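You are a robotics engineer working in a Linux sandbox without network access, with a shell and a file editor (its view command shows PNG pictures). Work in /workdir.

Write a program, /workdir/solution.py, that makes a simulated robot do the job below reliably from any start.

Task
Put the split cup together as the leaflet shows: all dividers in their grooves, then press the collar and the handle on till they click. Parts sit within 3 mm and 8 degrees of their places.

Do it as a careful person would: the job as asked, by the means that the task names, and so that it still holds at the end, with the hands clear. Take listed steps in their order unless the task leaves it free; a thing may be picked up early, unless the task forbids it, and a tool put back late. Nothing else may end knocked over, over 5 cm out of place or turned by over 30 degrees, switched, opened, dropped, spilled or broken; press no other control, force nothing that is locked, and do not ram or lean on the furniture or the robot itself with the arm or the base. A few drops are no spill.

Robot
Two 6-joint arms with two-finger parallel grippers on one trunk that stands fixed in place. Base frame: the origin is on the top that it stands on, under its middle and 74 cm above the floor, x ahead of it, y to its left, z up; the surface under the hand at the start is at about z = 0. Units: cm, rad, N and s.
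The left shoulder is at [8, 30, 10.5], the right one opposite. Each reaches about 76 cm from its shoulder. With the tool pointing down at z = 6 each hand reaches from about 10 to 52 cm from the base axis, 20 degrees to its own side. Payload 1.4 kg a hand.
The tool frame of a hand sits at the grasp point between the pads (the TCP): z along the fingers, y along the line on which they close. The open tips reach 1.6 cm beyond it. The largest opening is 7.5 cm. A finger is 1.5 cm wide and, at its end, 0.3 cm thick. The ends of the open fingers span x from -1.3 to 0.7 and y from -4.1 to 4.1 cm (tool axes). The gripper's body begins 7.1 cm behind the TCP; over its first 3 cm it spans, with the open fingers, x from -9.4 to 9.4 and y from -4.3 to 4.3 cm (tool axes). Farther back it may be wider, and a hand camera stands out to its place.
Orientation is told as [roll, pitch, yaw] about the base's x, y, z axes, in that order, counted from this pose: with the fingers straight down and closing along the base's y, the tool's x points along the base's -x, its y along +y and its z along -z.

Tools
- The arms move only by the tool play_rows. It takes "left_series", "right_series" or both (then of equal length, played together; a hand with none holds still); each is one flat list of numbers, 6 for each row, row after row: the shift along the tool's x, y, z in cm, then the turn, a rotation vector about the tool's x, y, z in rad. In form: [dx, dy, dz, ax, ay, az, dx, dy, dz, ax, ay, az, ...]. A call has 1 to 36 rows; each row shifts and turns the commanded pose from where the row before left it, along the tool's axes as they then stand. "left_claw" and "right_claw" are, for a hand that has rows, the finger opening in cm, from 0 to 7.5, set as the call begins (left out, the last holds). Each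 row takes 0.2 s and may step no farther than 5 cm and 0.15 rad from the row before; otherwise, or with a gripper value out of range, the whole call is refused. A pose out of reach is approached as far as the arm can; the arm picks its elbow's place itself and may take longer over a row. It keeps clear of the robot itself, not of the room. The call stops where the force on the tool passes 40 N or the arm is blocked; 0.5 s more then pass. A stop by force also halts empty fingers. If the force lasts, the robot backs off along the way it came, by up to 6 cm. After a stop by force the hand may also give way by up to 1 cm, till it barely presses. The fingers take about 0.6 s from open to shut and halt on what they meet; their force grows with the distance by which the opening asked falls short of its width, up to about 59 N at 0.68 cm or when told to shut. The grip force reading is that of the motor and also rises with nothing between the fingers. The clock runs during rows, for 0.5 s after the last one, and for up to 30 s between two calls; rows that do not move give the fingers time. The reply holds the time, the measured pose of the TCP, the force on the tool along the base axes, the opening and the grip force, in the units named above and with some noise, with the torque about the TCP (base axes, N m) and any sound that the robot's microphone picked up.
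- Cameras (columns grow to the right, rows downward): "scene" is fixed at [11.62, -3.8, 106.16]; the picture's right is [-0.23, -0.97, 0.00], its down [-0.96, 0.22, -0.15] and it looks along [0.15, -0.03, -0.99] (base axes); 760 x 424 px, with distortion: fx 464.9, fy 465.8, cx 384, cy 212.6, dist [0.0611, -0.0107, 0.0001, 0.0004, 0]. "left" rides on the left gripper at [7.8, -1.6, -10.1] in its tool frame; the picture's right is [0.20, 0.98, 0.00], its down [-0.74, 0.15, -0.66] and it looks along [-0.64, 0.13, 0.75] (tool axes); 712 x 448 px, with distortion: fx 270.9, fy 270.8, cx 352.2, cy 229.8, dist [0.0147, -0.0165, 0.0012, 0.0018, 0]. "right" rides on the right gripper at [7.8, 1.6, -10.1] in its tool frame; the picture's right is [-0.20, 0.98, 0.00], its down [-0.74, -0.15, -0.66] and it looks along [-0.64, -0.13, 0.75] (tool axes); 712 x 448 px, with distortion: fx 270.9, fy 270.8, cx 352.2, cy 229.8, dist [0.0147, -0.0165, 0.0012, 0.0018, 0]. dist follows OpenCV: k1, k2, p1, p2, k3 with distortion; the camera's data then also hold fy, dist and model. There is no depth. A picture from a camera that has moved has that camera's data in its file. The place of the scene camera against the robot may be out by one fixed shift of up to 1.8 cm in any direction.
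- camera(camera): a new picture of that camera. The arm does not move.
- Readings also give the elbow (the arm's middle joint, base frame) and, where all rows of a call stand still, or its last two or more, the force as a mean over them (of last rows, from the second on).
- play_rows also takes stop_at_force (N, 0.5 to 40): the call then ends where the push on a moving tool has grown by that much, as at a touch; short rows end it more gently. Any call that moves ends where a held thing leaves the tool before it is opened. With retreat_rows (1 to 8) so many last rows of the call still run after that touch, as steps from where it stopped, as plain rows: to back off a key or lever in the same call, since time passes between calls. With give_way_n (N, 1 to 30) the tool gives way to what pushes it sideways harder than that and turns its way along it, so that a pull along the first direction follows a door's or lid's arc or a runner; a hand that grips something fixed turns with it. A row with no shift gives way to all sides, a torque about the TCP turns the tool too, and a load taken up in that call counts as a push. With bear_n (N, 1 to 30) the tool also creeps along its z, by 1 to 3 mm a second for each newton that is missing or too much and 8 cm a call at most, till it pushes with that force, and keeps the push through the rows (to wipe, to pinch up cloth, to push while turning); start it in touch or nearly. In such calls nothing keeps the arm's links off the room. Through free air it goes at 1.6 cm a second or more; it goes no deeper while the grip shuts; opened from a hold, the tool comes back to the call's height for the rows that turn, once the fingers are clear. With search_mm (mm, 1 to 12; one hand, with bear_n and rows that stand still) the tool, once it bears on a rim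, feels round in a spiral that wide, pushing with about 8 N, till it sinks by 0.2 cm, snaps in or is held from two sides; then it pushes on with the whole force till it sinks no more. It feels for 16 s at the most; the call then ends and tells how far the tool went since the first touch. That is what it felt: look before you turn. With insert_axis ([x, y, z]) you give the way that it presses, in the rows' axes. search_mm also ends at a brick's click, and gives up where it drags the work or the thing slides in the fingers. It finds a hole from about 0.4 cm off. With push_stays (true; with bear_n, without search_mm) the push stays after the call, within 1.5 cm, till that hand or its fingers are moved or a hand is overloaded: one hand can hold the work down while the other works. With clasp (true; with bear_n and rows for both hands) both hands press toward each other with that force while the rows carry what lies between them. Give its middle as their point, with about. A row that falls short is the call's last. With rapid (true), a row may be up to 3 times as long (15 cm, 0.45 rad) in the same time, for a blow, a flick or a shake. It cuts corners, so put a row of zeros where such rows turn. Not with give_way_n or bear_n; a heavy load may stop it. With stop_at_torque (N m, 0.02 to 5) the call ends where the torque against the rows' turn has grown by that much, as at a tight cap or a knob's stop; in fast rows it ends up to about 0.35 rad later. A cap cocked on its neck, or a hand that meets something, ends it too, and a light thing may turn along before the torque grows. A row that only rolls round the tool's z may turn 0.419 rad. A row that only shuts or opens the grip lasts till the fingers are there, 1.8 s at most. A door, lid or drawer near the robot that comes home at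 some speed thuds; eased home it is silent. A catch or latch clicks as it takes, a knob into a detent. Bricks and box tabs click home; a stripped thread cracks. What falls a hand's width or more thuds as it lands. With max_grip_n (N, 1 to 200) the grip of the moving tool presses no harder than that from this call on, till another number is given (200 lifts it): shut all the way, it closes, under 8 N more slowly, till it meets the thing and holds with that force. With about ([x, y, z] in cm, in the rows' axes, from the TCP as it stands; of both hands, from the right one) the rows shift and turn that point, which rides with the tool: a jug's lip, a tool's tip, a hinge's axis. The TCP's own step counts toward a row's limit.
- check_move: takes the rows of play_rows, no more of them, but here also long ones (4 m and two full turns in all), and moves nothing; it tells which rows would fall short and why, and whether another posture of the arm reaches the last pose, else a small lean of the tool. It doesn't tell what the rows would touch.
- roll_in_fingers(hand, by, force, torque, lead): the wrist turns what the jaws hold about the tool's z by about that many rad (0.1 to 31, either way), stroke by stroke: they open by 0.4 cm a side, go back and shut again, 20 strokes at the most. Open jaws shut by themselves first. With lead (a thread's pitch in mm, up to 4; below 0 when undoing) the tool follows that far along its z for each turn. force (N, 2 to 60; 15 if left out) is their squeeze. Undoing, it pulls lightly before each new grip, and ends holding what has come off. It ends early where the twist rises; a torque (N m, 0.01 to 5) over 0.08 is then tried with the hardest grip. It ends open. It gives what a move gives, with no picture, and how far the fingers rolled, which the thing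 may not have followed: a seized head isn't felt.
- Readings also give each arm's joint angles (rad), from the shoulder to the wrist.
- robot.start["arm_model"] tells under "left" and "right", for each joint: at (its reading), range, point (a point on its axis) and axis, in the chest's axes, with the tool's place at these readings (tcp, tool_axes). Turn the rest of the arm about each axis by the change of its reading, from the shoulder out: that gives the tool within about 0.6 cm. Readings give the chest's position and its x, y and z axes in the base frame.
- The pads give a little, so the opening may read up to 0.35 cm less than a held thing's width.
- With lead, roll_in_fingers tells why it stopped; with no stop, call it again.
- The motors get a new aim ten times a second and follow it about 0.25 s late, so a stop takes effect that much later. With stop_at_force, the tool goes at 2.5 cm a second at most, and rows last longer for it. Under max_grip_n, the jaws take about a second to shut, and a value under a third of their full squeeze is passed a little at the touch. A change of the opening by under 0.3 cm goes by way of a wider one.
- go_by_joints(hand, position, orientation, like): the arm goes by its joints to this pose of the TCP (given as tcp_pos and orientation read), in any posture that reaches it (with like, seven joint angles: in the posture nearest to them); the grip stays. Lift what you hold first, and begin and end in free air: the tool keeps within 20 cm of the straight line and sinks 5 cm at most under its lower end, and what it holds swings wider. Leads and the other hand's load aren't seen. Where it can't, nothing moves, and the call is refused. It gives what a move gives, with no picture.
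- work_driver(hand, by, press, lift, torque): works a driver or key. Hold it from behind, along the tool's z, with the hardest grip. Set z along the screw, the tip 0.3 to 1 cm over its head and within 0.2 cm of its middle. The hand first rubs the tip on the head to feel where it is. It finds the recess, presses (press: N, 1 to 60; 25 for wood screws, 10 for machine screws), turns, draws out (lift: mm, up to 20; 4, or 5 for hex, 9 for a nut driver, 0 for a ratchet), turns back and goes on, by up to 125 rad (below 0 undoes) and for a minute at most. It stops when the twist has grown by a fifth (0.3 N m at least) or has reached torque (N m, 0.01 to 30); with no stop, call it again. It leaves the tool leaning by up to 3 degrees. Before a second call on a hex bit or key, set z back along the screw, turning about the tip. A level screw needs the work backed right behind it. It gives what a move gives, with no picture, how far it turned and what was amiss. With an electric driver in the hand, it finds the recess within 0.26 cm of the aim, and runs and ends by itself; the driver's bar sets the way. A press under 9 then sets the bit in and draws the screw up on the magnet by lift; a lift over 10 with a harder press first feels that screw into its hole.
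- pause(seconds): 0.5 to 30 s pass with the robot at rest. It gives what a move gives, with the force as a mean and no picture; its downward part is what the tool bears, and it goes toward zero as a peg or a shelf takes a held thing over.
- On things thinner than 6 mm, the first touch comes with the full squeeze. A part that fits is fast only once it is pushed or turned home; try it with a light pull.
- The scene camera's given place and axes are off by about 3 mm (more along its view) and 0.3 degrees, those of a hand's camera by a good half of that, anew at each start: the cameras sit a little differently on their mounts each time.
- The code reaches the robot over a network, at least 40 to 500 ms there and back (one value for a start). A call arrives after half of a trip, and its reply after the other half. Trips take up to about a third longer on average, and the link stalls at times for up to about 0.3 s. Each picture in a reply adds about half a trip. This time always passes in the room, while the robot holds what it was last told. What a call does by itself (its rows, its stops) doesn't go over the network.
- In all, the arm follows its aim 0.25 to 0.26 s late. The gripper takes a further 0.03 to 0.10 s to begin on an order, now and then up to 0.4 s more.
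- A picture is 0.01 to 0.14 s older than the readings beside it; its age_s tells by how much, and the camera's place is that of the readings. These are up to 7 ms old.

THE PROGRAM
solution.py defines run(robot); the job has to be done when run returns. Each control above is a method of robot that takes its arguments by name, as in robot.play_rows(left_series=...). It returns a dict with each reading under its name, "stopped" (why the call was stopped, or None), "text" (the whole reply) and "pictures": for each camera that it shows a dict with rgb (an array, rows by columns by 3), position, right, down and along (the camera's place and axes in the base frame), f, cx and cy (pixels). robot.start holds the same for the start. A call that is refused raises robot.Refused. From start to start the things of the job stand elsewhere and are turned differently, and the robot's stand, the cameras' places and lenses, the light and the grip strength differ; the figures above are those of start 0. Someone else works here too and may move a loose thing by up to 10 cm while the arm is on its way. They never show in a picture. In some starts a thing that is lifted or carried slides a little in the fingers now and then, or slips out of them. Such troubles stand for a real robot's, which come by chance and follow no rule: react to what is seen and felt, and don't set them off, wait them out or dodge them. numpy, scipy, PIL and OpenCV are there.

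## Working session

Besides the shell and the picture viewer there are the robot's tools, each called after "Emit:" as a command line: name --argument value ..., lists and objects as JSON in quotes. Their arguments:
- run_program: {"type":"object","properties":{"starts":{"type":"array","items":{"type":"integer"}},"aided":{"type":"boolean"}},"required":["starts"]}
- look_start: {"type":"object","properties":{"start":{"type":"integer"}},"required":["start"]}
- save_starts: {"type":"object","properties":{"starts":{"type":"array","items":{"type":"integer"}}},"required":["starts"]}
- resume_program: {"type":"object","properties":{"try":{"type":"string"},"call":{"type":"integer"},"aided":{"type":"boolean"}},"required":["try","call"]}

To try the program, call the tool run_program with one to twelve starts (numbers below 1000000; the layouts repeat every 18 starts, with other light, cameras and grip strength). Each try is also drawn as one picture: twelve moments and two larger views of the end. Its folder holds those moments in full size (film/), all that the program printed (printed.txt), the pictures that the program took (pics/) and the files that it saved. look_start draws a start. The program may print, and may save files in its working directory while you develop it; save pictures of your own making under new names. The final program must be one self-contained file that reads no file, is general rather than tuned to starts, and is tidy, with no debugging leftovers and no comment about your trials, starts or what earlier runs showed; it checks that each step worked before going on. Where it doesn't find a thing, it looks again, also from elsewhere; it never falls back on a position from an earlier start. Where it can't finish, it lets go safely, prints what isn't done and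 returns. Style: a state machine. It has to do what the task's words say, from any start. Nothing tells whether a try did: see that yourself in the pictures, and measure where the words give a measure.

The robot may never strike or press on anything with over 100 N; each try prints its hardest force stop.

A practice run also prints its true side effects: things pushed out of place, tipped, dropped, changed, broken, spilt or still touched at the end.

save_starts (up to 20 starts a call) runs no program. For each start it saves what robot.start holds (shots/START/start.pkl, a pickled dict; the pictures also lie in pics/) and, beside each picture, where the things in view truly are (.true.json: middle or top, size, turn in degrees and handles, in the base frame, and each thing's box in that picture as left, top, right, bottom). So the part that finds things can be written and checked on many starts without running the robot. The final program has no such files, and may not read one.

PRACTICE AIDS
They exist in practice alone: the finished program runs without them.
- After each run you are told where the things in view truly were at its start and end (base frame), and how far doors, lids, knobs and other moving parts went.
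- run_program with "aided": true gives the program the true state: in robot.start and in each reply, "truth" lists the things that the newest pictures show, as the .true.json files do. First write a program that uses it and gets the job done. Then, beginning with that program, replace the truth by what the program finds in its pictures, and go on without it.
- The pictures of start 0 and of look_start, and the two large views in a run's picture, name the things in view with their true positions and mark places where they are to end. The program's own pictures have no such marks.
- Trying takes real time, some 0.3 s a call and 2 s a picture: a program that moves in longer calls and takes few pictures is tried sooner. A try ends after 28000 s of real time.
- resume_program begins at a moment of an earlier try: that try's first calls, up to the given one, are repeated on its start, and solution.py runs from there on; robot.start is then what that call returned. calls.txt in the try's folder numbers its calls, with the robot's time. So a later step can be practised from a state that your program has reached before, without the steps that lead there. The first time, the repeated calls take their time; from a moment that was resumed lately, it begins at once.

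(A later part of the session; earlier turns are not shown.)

Emit:
run_program --starts '[69,70,71,72,73,74,75,76,77,78,79,80]'

```text
start 69: the program ran to its end; ended at 433 s after 325 calls; force stops 0; side effects: none; picture: runs/024_start69/film.png
truly, at the start (base frame, cm): tall divider middle [26.5, 16.0, 7.2], turned -90.0 degrees; tall divider middle [33.5, 28.0, 7.2], turned -90.0 degrees; short divider middle [26.5, 28.0, 6.3], turned -90.0 degrees; short divider middle [33.5, 16.0, 6.3], turned -90.0 degrees; spout collar middle [24.6, -16.3, 2.7], turned -115.0 degrees; cup handle middle [45.8, -6.5, 2.6], turned -9.0 degrees; divider board middle [35.5, 2.0, 3.4], turned -90.0 degrees; split cup middle [29.5, 0.9, 5.3], turned -90.0 degrees; split cup leaflet middle [63.0, 2.0, 13.3], turned -90.0 degrees; folded teal painting shirt middle [38.0, 66.5, 3.1], turned -89.0 degrees; folded teal painting shirt middle [39.0, 66.9, 1.0], turned -91.0 degrees
truly, at the end (base frame, cm): tall divider middle [30.4, 2.0, 7.6], turned -90.0 degrees; tall divider middle [28.7, 2.0, 7.6], turned -90.0 degrees; short divider middle [27.0, 1.9, 6.7], turned -90.0 degrees; short divider middle [32.0, 2.0, 6.7], turned -90.0 degrees; spout collar middle [29.5, 3.3, 8.7], turned -90.0 degrees; cup handle middle [29.5, -5.4, 5.4], turned -90.0 degrees; split cup middle [29.5, 0.9, 5.3], turned -90.0 degrees; folded teal painting shirt middle [38.0, 66.5, 3.1], turned -89.0 degrees; divider board middle [35.5, 2.0, 3.4], turned -90.0 degrees; folded teal painting shirt middle [39.0, 66.9, 1.0], turned -91.0 degrees
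The cup is put together.

start 70: the program ran to its end; ended at 499 s after 303 calls; force stops 0; side effects: none; picture: runs/024_start70/film.png
truly, at the start (base frame, cm): tall divider middle [26.5, 1.0, 7.2], turned -90.0 degrees; tall divider middle [33.5, 13.0, 7.2], turned -90.0 degrees; short divider middle [26.5, 13.0, 6.3], turned -90.0 degrees; short divider middle [33.5, 1.0, 6.3], turned -90.0 degrees; spout collar middle [23.5, -31.5, 2.7], turned 58.0 degrees; cup handle middle [41.6, -0.3, 2.6], turned -45.0 degrees; split cup middle [29.5, -14.1, 5.3], turned -90.0 degrees; divider board middle [35.5, -13.0, 3.4], turned -90.0 degrees; folded teal painting shirt middle [38.0, 51.5, 3.1], turned -89.0 degrees; folded teal painting shirt middle [39.0, 51.9, 1.0], turned -91.0 degrees; split cup leaflet middle [63.0, -13.0, 13.3], turned -90.0 degrees; red long-sleeved shirt middle [11.2, 52.4, 2.5]
truly, at the end (base frame, cm): tall divider middle [30.4, -12.9, 7.6], turned -90.0 degrees; tall divider middle [28.7, -13.1, 7.6], turned -90.0 degrees; short divider middle [27.0, -13.0, 6.7], turned -90.0 degrees; short divider middle [32.0, -13.0, 6.7], turned -90.0 degrees; spout collar middle [29.5, -11.7, 8.7], turned -89.0 degrees; cup handle middle [29.6, -20.4, 5.4], turned -90.0 degrees; folded teal painting shirt middle [38.0, 51.5, 3.1], turned -89.0 degrees; folded teal painting shirt middle [39.0, 51.9, 1.0], turned -91.0 degrees; split cup middle [29.5, -14.1, 5.3], turned -90.0 degrees; divider board middle [35.5, -13.0, 3.4], turned -90.0 degrees; red long-sleeved shirt middle [11.2, 52.4, 2.5]; split cup leaflet middle [63.0, -13.0, 13.3], turned -90.0 degrees
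The cup is put together.

start 71: the program ran to its end; ended at 498 s after 330 calls; force stops 0; side effects: none; picture: runs/024_start71/film.png
truly, at the start (base frame, cm): tall divider middle [26.5, 6.0, 7.2], turned -90.0 degrees; tall divider middle [33.5, 18.0, 7.2], turned -90.0 degrees; short divider middle [26.5, 18.0, 6.3], turned -90.0 degrees; short divider middle [33.5, 6.0, 6.3], turned -90.0 degrees; spout collar middle [24.3, -30.6, 2.7], turned 171.0 degrees; cup handle middle [37.2, -8.4, 2.6], turned 35.0 degrees; split cup middle [29.5, -9.1, 5.3], turned -90.0 degrees; divider board middle [35.5, -8.0, 3.4], turned -90.0 degrees; folded teal painting shirt middle [38.0, 56.5, 3.1], turned -89.0 degrees; folded teal painting shirt middle [39.0, 56.9, 1.0], turned -91.0 degrees; split cup leaflet middle [63.0, -8.0, 13.3], turned -90.0 degrees; red long-sleeved shirt middle [11.2, 57.4, 2.5]
truly, at the end (base frame, cm): tall divider middle [30.3, -8.1, 7.6], turned -90.0 degrees; tall divider middle [28.6, -8.1, 7.6], turned -90.0 degrees; short divider middle [26.9, -8.0, 6.7], turned -90.0 degrees; short divider middle [32.0, -8.0, 6.7], turned -90.0 degrees; spout collar middle [29.5, -6.7, 8.7], turned -90.0 degrees; cup handle middle [29.5, -15.4, 5.4], turned -90.0 degrees; folded teal painting shirt middle [38.0, 56.5, 3.1], turned -89.0 degrees; folded teal painting shirt middle [39.0, 56.9, 1.0], turned -91.0 degrees; split cup middle [29.5, -9.1, 5.3], turned -90.0 degrees; divider board middle [35.5, -8.0, 3.4], turned -90.0 degrees; red long-sleeved shirt middle [11.2, 57.4, 2.5]; split cup leaflet middle [63.0, -8.0, 13.3], turned -90.0 degrees
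The cup is put together.

start 72: the program ran to its end; ended at 537 s after 371 calls; force stops 0; side effects: none; picture: runs/024_start72/film.png
truly, at the start (base frame, cm): tall divider middle [26.5, 6.0, 7.2], turned -90.0 degrees; tall divider middle [33.5, 18.0, 7.2], turned -90.0 degrees; short divider middle [26.5, 18.0, 6.3], turned -90.0 degrees; short divider middle [33.5, 6.0, 6.3], turned -90.0 degrees; spout collar middle [38.0, -35.1, 2.7], turned -168.0 degrees; cup handle middle [47.3, -14.1, 2.6], turned 137.0 degrees; split cup middle [29.5, -9.1, 5.3], turned -90.0 degrees; divider board middle [35.5, -8.0, 3.4], turned -90.0 degrees; folded teal painting shirt middle [38.0, 56.5, 3.1], turned -89.0 degrees; folded teal painting shirt middle [39.0, 56.9, 1.0], turned -91.0 degrees; split cup leaflet middle [63.1, -10.8, 13.3], turned -90.0 degrees; red long-sleeved shirt middle [11.2, 57.4, 2.5]
truly, at the end (base frame, cm): tall divider middle [30.4, -8.0, 7.6], turned -90.0 degrees; tall divider middle [28.6, -8.0, 7.6], turned -90.0 degrees; short divider middle [27.0, -8.0, 6.7], turned -90.0 degrees; short divider middle [32.0, -8.0, 6.7], turned -90.0 degrees; spout collar middle [29.5, -6.6, 8.7], turned -90.0 degrees; cup handle middle [29.5, -15.4, 5.4], turned -90.0 degrees; folded teal painting shirt middle [38.0, 56.5, 3.1], turned -89.0 degrees; folded teal painting shirt middle [39.0, 56.9, 1.0], turned -91.0 degrees; split cup middle [29.5, -9.0, 5.3], turned -90.0 degrees; divider board middle [35.5, -8.0, 3.4], turned -90.0 degrees; red long-sleeved shirt middle [11.2, 57.4, 2.5]; split cup leaflet middle [63.1, -10.8, 13.3], turned -90.0 degrees
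The cup is put together.

start 73: the program ran to its end; ended at 477 s after 296 calls; force stops 0; side effects: none; picture: runs/024_start73/film.png
truly, at the start (base frame, cm): tall divider middle [26.5, 6.0, 7.2], turned -90.0 degrees; tall divider middle [33.5, 18.0, 7.2], turned -90.0 degrees; short divider middle [26.5, 18.0, 6.3], turned -90.0 degrees; short divider middle [33.5, 6.0, 6.3], turned -90.0 degrees; spout collar middle [29.8, -24.7, 2.7], turned 135.0 degrees; cup handle middle [42.7, 9.4, 2.6], turned -104.0 degrees; split cup middle [29.5, -9.1, 5.3], turned -90.0 degrees; divider board middle [35.5, -8.0, 3.4], turned -90.0 degrees; folded teal painting shirt middle [38.0, 56.5, 3.1], turned -89.0 degrees; folded teal painting shirt middle [39.0, 56.9, 1.0], turned -91.0 degrees; split cup leaflet middle [63.0, -8.0, 13.3], turned -90.0 degrees; red long-sleeved shirt middle [11.2, 57.4, 2.5]
truly, at the end (base frame, cm): tall divider middle [30.3, -8.0, 7.6], turned -90.0 degrees; tall divider middle [28.6, -8.0, 7.6], turned -90.0 degrees; short divider middle [27.0, -8.0, 6.7], turned -90.0 degrees; short divider middle [32.0, -8.0, 6.7], turned -90.0 degrees; spout collar middle [29.5, -6.7, 8.7], turned -90.0 degrees; cup handle middle [29.5, -15.4, 5.4], turned -90.0 degrees; folded teal painting shirt middle [38.0, 56.5, 3.1], turned -89.0 degrees; folded teal painting shirt middle [39.0, 56.9, 1.0], turned -91.0 degrees; split cup middle [29.5, -9.1, 5.3], turned -90.0 degrees; divider board middle [35.5, -8.0, 3.4], turned -90.0 degrees; red long-sleeved shirt middle [11.2, 57.4, 2.5]
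The cup is put together.

start 74: the program ran to its end; ended at 493 s after 326 calls; force stops 0; side effects: none; picture: runs/024_start74/film.png
truly, at the start (base frame, cm): tall divider middle [26.5, 16.0, 7.2], turned -90.0 degrees; tall divider middle [33.5, 28.0, 7.2], turned -90.0 degrees; short divider middle [26.5, 28.0, 6.3], turned -90.0 degrees; short divider middle [33.5, 16.0, 6.3], turned -90.0 degrees; spout collar middle [34.8, -26.2, 2.7], turned -5.0 degrees; cup handle middle [26.4, -24.3, 2.6], turned 179.0 degrees; divider board middle [35.5, 2.0, 3.4], turned -90.0 degrees; split cup middle [29.5, 0.9, 5.3], turned -90.0 degrees; split cup leaflet middle [63.0, 2.0, 13.3], turned -90.0 degrees; folded teal painting shirt middle [38.0, 66.5, 3.1], turned -89.0 degrees; folded teal painting shirt middle [39.0, 66.9, 1.0], turned -91.0 degrees
truly, at the end (base frame, cm): tall divider middle [30.4, 2.0, 7.6], turned -90.0 degrees; tall divider middle [28.6, 2.0, 7.6], turned -90.0 degrees; short divider middle [26.9, 2.0, 6.7], turned -90.0 degrees; short divider middle [32.0, 2.0, 6.7], turned -90.0 degrees; spout collar middle [29.5, 3.4, 8.7], turned -90.0 degrees; cup handle middle [29.5, -5.4, 5.4], turned -90.0 degrees; folded teal painting shirt middle [38.0, 66.5, 3.1], turned -89.0 degrees; split cup middle [29.5, 1.0, 5.3], turned -90.0 degrees; divider board middle [35.5, 2.0, 3.4], turned -90.0 degrees; folded teal painting shirt middle [39.0, 66.9, 1.0], turned -91.0 degrees
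The cup is put together.

start 75: the program ran to its end; ended at 560 s after 290 calls; force stops 0; side effects: none; picture: runs/024_start75/film.png
truly, at the start (base frame, cm): tall divider middle [26.5, 16.0, 7.2], turned -90.0 degrees; tall divider middle [33.5, 28.0, 7.2], turned -90.0 degrees; short divider middle [26.5, 28.0, 6.3], turned -90.0 degrees; short divider middle [33.5, 16.0, 6.3], turned -90.0 degrees; spout collar middle [24.6, -22.3, 2.7], turned 135.0 degrees; cup handle middle [47.7, 4.5, 2.6], turned -131.0 degrees; divider board middle [35.5, 2.0, 3.4], turned -90.0 degrees; split cup middle [29.5, 0.9, 5.3], turned -90.0 degrees; split cup leaflet middle [63.0, 2.0, 13.3], turned -90.0 degrees; folded teal painting shirt middle [38.0, 66.5, 3.1], turned -89.0 degrees; folded teal painting shirt middle [39.0, 66.9, 1.0], turned -91.0 degrees
truly, at the end (base frame, cm): tall divider middle [30.4, 2.0, 7.6], turned -90.0 degrees; tall divider middle [28.7, 2.0, 7.6], turned -90.0 degrees; short divider middle [27.0, 2.0, 6.7], turned -90.0 degrees; short divider middle [32.1, 2.0, 6.7], turned -90.0 degrees; spout collar middle [29.6, 3.3, 8.7], turned -90.0 degrees; cup handle middle [29.5, -5.4, 5.4], turned -91.0 degrees; folded teal painting shirt middle [38.0, 66.5, 3.1], turned -89.0 degrees; split cup middle [29.6, 0.9, 5.3], turned -90.0 degrees; folded teal painting shirt middle [39.0, 66.9, 1.0], turned -91.0 degrees; divider board middle [35.5, 2.0, 3.4], turned -90.0 degrees
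The cup is put together.

start 76: the program ran to its end; ended at 502 s after 365 calls; force stops 0; side effects: none; picture: runs/024_start76/film.png
truly, at the start (base frame, cm): tall divider middle [26.5, 6.0, 7.2], turned -90.0 degrees; tall divider middle [33.5, 18.0, 7.2], turned -90.0 degrees; short divider middle [26.5, 18.0, 6.3], turned -90.0 degrees; short divider middle [33.5, 6.0, 6.3], turned -90.0 degrees; spout collar middle [22.5, -29.3, 2.7], turned -14.0 degrees; cup handle middle [44.3, -22.0, 3.6], turned -154.0 degrees; split cup middle [29.5, -9.1, 5.3], turned -90.0 degrees; divider board middle [35.5, -8.0, 3.4], turned -90.0 degrees; folded teal painting shirt middle [38.0, 56.5, 3.1], turned -89.0 degrees; folded teal painting shirt middle [39.0, 56.9, 1.0], turned -91.0 degrees; split cup leaflet middle [63.0, -8.0, 13.3], turned -90.0 degrees; red long-sleeved shirt middle [11.2, 57.4, 2.5]
truly, at the end (base frame, cm): tall divider middle [30.4, -8.1, 7.6], turned -90.0 degrees; tall divider middle [28.7, -8.0, 7.6], turned -90.0 degrees; short divider middle [27.0, -8.1, 6.7], turned -90.0 degrees; short divider middle [32.1, -8.1, 6.7], turned -90.0 degrees; spout collar middle [29.5, -6.7, 8.7], turned -90.0 degrees; cup handle middle [29.5, -15.4, 5.4], turned -89.0 degrees; folded teal painting shirt middle [38.0, 56.5, 3.1], turned -89.0 degrees; split cup middle [29.5, -9.1, 5.3], turned -90.0 degrees; divider board middle [35.5, -8.0, 3.4], turned -90.0 degrees; red long-sleeved shirt middle [11.2, 57.4, 2.5]; split cup leaflet middle [63.0, -8.0, 13.3], turned -90.0 degrees
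pick: the right hand has no room where it should go
The cup is put together.

start 77: the program ran to its end; ended at 470 s after 344 calls; force stops 0; side effects: none; picture: runs/024_start77/film.png
truly, at the start (base frame, cm): tall divider middle [26.5, 6.0, 7.2], turned -90.0 degrees; tall divider middle [33.5, 18.0, 7.2], turned -90.0 degrees; short divider middle [26.5, 18.0, 6.3], turned -90.0 degrees; short divider middle [33.5, 6.0, 6.3], turned -90.0 degrees; spout collar middle [22.2, -24.6, 2.7], turned -21.0 degrees; cup handle middle [36.7, -34.0, 2.6], turned -91.0 degrees; split cup middle [29.5, -9.1, 5.3], turned -90.0 degrees; divider board middle [35.5, -8.0, 3.4], turned -90.0 degrees; folded teal painting shirt middle [38.0, 56.5, 3.1], turned -89.0 degrees; folded teal painting shirt middle [39.0, 56.9, 1.0], turned -91.0 degrees; split cup leaflet middle [63.0, -8.0, 13.3], turned -90.0 degrees; red long-sleeved shirt middle [11.2, 57.4, 2.5]
truly, at the end (base frame, cm): tall divider middle [30.3, -8.0, 7.6], turned -90.0 degrees; tall divider middle [28.6, -8.1, 7.6], turned -90.0 degrees; short divider middle [27.0, -8.1, 6.7], turned -90.0 degrees; short divider middle [32.1, -8.1, 6.7], turned -90.0 degrees; spout collar middle [29.5, -6.7, 8.7], turned -90.0 degrees; cup handle middle [29.5, -15.5, 5.4], turned -90.0 degrees; folded teal painting shirt middle [38.0, 56.5, 3.1], turned -89.0 degrees; folded teal painting shirt middle [39.0, 56.9, 1.0], turned -91.0 degrees; split cup middle [29.5, -9.1, 5.3], turned -90.0 degrees; divider board middle [35.5, -8.0, 3.4], turned -90.0 degrees; red long-sleeved shirt middle [11.2, 57.4, 2.5]
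The cup is put together.

start 78: the program ran to its end; ended at 654 s after 330 calls; force stops 0; side effects: none; picture: runs/024_start78/film.png
truly, at the start (base frame, cm): tall divider middle [26.5, 1.0, 7.2], turned -90.0 degrees; tall divider middle [33.5, 13.0, 7.2], turned -90.0 degrees; short divider middle [26.5, 13.0, 6.3], turned -90.0 degrees; short divider middle [33.5, 1.0, 6.3], turned -90.0 degrees; spout collar middle [40.2, -31.6, 2.7], turned 29.0 degrees; cup handle middle [40.6, -6.9, 2.6], turned -65.0 degrees; split cup middle [29.5, -14.1, 5.3], turned -90.0 degrees; divider board middle [35.5, -13.0, 3.4], turned -90.0 degrees; folded teal painting shirt middle [38.0, 51.5, 3.1], turned -89.0 degrees; folded teal painting shirt middle [39.0, 51.9, 1.0], turned -91.0 degrees; split cup leaflet middle [63.2, -16.6, 13.3], turned -90.0 degrees
truly, at the end (base frame, cm): tall divider middle [30.4, -13.0, 7.6], turned -90.0 degrees; tall divider middle [28.6, -13.0, 7.6], turned -90.0 degrees; short divider middle [27.0, -13.0, 6.7], turned -90.0 degrees; short divider middle [32.0, -13.0, 6.7], turned -90.0 degrees; spout collar middle [29.5, -11.6, 8.7], turned -90.0 degrees; cup handle middle [29.5, -20.4, 5.4], turned -90.0 degrees; split cup middle [29.5, -14.0, 5.3], turned -90.0 degrees; divider board middle [35.5, -13.0, 3.4], turned -90.0 degrees; split cup leaflet middle [63.2, -16.6, 13.3], turned -90.0 degrees
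pick: the handle is not in the hand as it should be
The cup is put together.

start 79: the program ran to its end; ended at 534 s after 286 calls; force stops 0; side effects: none; picture: runs/024_start79/film.png
truly, at the start (base frame, cm): tall divider middle [26.5, 6.0, 7.2], turned -90.0 degrees; tall divider middle [33.5, 18.0, 7.2], turned -90.0 degrees; short divider middle [26.5, 18.0, 6.3], turned -90.0 degrees; short divider middle [33.5, 6.0, 6.3], turned -90.0 degrees; spout collar middle [45.2, -17.9, 2.7], turned -177.0 degrees; cup handle middle [41.1, 1.8, 2.6], turned 145.0 degrees; split cup middle [29.5, -9.1, 5.3], turned -90.0 degrees; divider board middle [35.5, -8.0, 3.4], turned -90.0 degrees; folded teal painting shirt middle [38.0, 56.5, 3.1], turned -89.0 degrees; folded teal painting shirt middle [39.0, 56.9, 1.0], turned -91.0 degrees; split cup leaflet middle [63.2, -9.7, 13.3], turned -90.0 degrees; red long-sleeved shirt middle [11.2, 57.4, 2.5]
truly, at the end (base frame, cm): tall divider middle [30.4, -8.0, 7.6], turned -90.0 degrees; tall divider middle [28.7, -8.0, 7.6], turned -90.0 degrees; short divider middle [27.0, -7.9, 6.7], turned -90.0 degrees; short divider middle [32.1, -8.0, 6.7], turned -90.0 degrees; spout collar middle [29.5, -6.6, 8.7], turned -90.0 degrees; cup handle middle [29.5, -15.4, 5.4], turned -90.0 degrees; folded teal painting shirt middle [38.0, 56.5, 3.1], turned -89.0 degrees; split cup middle [29.5, -9.0, 5.3], turned -90.0 degrees; divider board middle [35.5, -8.0, 3.4], turned -90.0 degrees; red long-sleeved shirt middle [11.2, 57.4, 2.5]; split cup leaflet middle [63.2, -9.7, 13.3], turned -90.0 degrees
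The cup is put together.

start 80: the program ran to its end; ended at 577 s after 411 calls; force stops 0; side effects: none; picture: runs/024_start80/film.png
truly, at the start (base frame, cm): tall divider middle [26.5, 6.0, 7.2], turned -90.0 degrees; tall divider middle [33.5, 18.0, 7.2], turned -90.0 degrees; short divider middle [26.5, 18.0, 6.3], turned -90.0 degrees; short divider middle [33.5, 6.0, 6.3], turned -90.0 degrees; spout collar middle [44.1, -14.0, 2.7], turned 17.0 degrees; cup handle middle [28.1, -26.8, 2.6], turned 144.0 degrees; split cup middle [29.5, -9.1, 5.3], turned -90.0 degrees; divider board middle [35.5, -8.0, 3.4], turned -90.0 degrees; folded teal painting shirt middle [38.0, 56.5, 3.1], turned -89.0 degrees; folded teal painting shirt middle [39.0, 56.9, 1.0], turned -91.0 degrees; split cup leaflet middle [63.0, -8.0, 13.3], turned -90.0 degrees; red long-sleeved shirt middle [11.2, 57.4, 2.5]
truly, at the end (base frame, cm): tall divider middle [30.4, -8.1, 7.6], turned -90.0 degrees; tall divider middle [28.7, -8.1, 7.6], turned -90.0 degrees; short divider middle [27.0, -8.1, 6.7], turned -90.0 degrees; short divider middle [32.1, -8.1, 6.7], turned -90.0 degrees; spout collar middle [29.6, -6.7, 8.7], turned -90.0 degrees; cup handle middle [29.6, -15.5, 5.4], turned -90.0 degrees; folded teal painting shirt middle [38.0, 56.5, 3.1], turned -89.0 degrees; folded teal painting shirt middle [39.0, 56.9, 1.0], turned -91.0 degrees; split cup middle [29.6, -9.1, 5.3], turned -90.0 degrees; divider board middle [35.5, -8.0, 3.4], turned -90.0 degrees; red long-sleeved shirt middle [11.2, 57.4, 2.5]
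The cup is put together.
```

View /workdir/runs/024_start78/film.png

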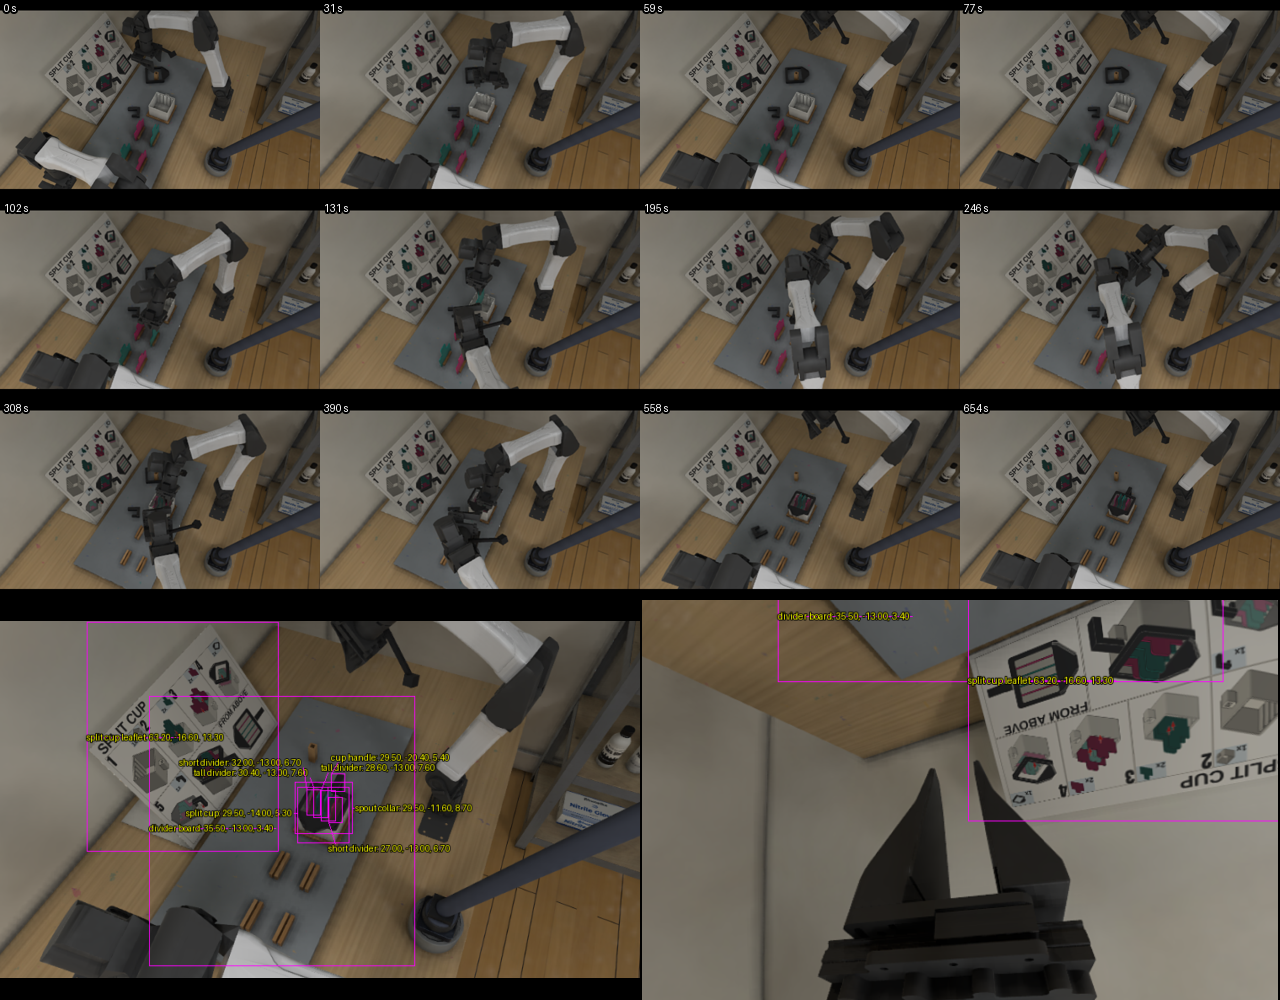

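View /workdir/runs/024_start76/film.png

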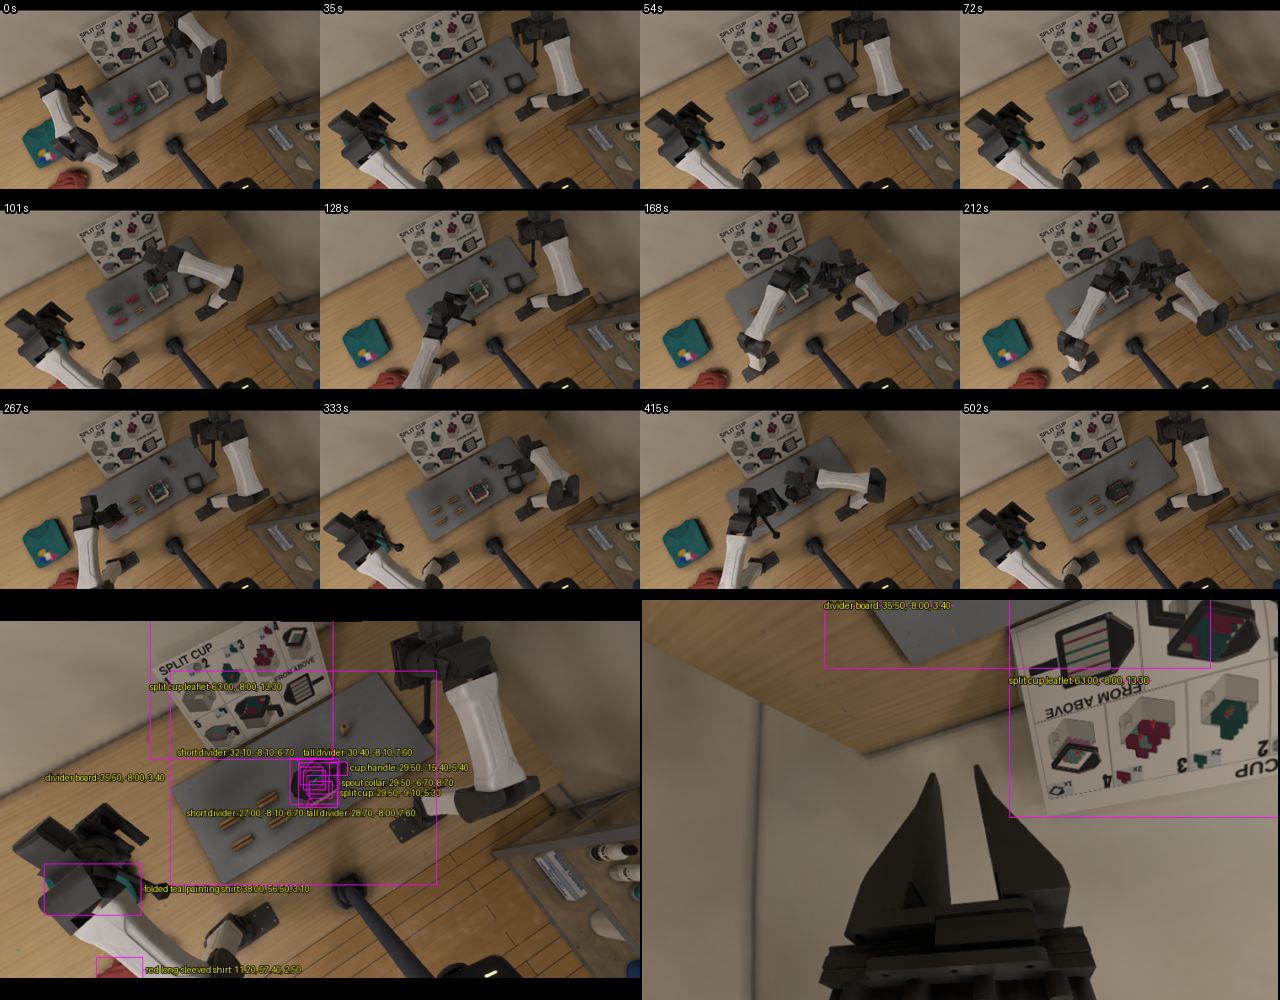

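```bash
cd /workdir; ls runs/024_start78; ls runs/024_start78/pics | wc -l; ls runs/024_start78/pics | tail -5; ls runs/024_start78/film; cmp solution.py dev/final_024.py && echo same; sed -n '225,330p' runs/024_start78/calls.txt | tr '\n' ';' | cut -c1-3500; echo; grep -n "#" solution.py | grep -v "# ------"
```

```text
calls.txt
film
film.png
pics
printed.txt
solution.py
264
367_left.png
373_left.json
373_left.png
374_right.json
374_right.png
00_0s.png
01_31s.png
02_59s.png
03_77s.png
04_102s.png
05_131s.png
06_195s.png
07_246s.png
08_308s.png
09_390s.png
10_558s.png
11_654s.png
same
225 410.7 s camera;226 424.9 s play_rows;227 426.7 s play_rows;228 434.4 s play_rows;229 434.7 s camera;230 437.4 s play_rows;231 438.6 s play_rows;232 439.8 s play_rows;233 441.1 s play_rows;234 441.4 s camera;235 443.9 s play_rows;236 445.1 s play_rows;237 446.9 s play_rows;238 448.7 s play_rows;239 449.0 s camera;240 460.3 s play_rows;241 461.9 s play_rows;242 462.2 s camera;243 464.6 s play_rows;244 466.4 s play_rows;245 467.6 s play_rows;246 469.4 s play_rows;247 471.1 s play_rows;248 471.4 s camera;249 478.7 s play_rows;250 484.2 s play_rows;251 484.6 s camera;252 486.9 s play_rows;253 488.1 s play_rows;254 489.3 s play_rows;255 489.6 s camera;256 491.6 s play_rows;257 492.9 s play_rows;258 494.2 s play_rows;259 495.4 s play_rows;260 497.2 s play_rows;261 499.0 s play_rows;262 499.3 s camera;263 501.0 s play_rows;264 502.6 s play_rows;265 508.2 s play_rows;266 508.5 s camera;267 513.5 s play_rows;268 513.9 s camera;269 519.1 s play_rows;270 519.5 s camera;271 523.3 s play_rows;272 528.3 s play_rows;273 528.6 s camera;274 533.8 s play_rows;275 536.1 s play_rows;276 536.4 s camera;277 557.7 s play_rows;278 563.1 s play_rows;279 563.4 s camera;280 565.7 s play_rows;281 566.9 s play_rows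;282 567.2 s camera;283 569.1 s play_rows;284 570.3 s play_rows;285 572.1 s play_rows;286 573.9 s play_rows;287 574.2 s camera;288 581.9 s play_rows;289 582.2 s camera;290 590.2 s play_rows;291 590.5 s camera;292 591.0 s camera;293 592.8 s play_rows;294 594.0 s play_rows;295 594.3 s camera;296 594.8 s camera;297 596.6 s play_rows;298 596.9 s camera;299 597.4 s camera;300 599.4 s play_rows;301 600.6 s play_rows;302 602.4 s play_rows;303 604.2 s play_rows;304 605.9 s play_rows;305 606.1 s camera;306 610.9 s play_rows;307 616.9 s play_rows;308 622.1 s play_rows;309 622.4 s camera;310 622.9 s camera;311 624.7 s camera;312 625.1 s camera;313 626.8 s play_rows;314 627.1 s camera;315 627.6 s camera;316 629.8 s play_rows;317 630.1 s camera;318 630.6 s camera;319 633.3 s play_rows;320 633.6 s camera;321 634.1 s camera;322 636.5 s play_rows;323 638.0 s play_rows;324 639.4 s play_rows;325 641.2 s play_rows;326 642.8 s play_rows;327 643.1 s camera;328 643.6 s camera;329 649.6 s play_rows;330 653.9 s play_rows;

232:# The cup's frame: origin under its middle, x toward the lug. The board's frame is that of the nest.
403:# In the leaflet's order: name, kind, seat in the cup, and the holder on the board that it may stand in.
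656:LOW_WEIGHT = np.array([1, 1, 0.2, 1, 1, 1])  # a nearly straight elbow has little reach left
657:JOINT_REACH = np.array([45, 45, 40, 25, 20, 10])  # how far each joint sweeps the hand, per rad
1149:    # -- seeing
1369:    # -- moving
1745:    # -- finding the cup and the parts
1895:    # -- gripping and letting go
2063:    # -- putting a part in
2238:    # -- when things go wrong, and the end
```

```bash
cd /workdir; cat > /tmp/t6.py <<'E'
import sys,glob,cv2,numpy as np
d='/workdir/runs/'+sys.argv[1]
cams=[l.split()[:2] for l in open(d+'/calls.txt') if l.strip().endswith('camera')]
pics=sorted(glob.glob(d+'/pics/*.png')); pics=pics[len(pics)-len(cams):]; m={int(c[0]):(p,c[1]) for c,p in zip(cams,pics)}
ims=[]
for c in map(int,sys.argv[2:]):
    p,t=m[c]; im=cv2.imread(p); im=cv2.resize(im if 'scene' in p else im[::-1,::-1],(534,336)); im=np.clip(255*(im/255.)**.7,0,255).astype(np.uint8); cv2.putText(im,f'{c} {t}s {p.split("_")[-1]}',(4,16),0,.55,(0,255,255),2); ims.append(im)
while len(ims)%3: ims.append(ims[0]*0)
cv2.imwrite('/tmp/a.png',np.vstack([np.hstack(ims[j:j+3]) for j in range(0,len(ims),3)]))
E
python3 /tmp/t6.py 024_start78 234 239 242 248 251 255 262 266 282
```

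```text
(no output)
```

View /tmp/a.png

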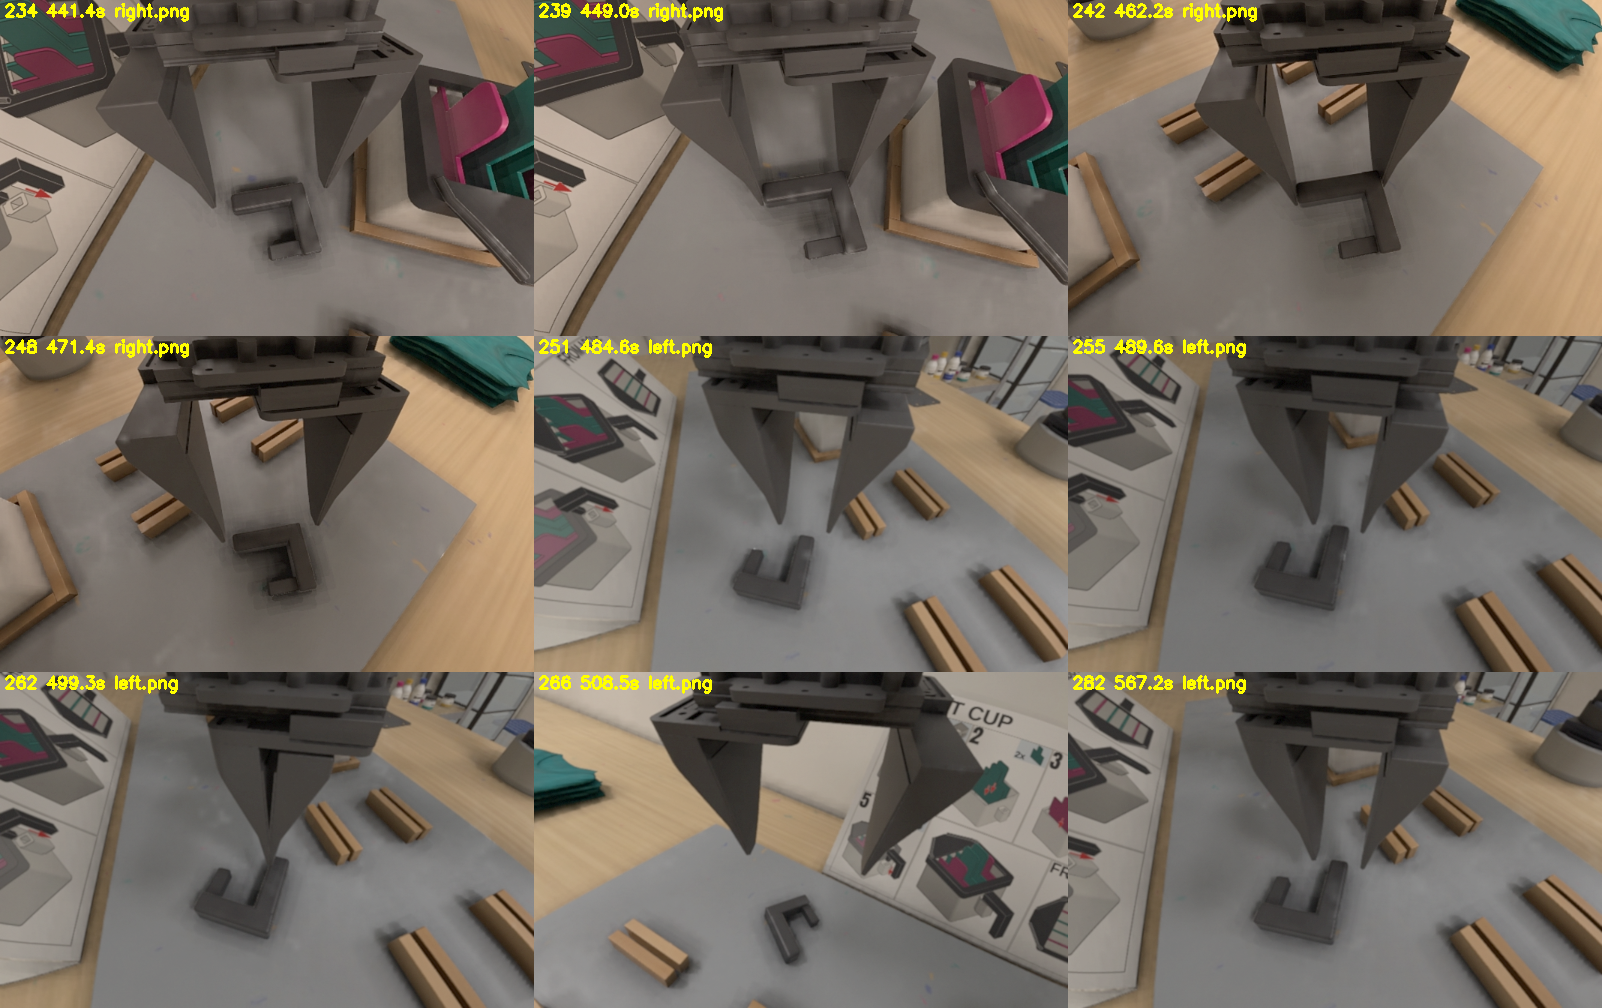

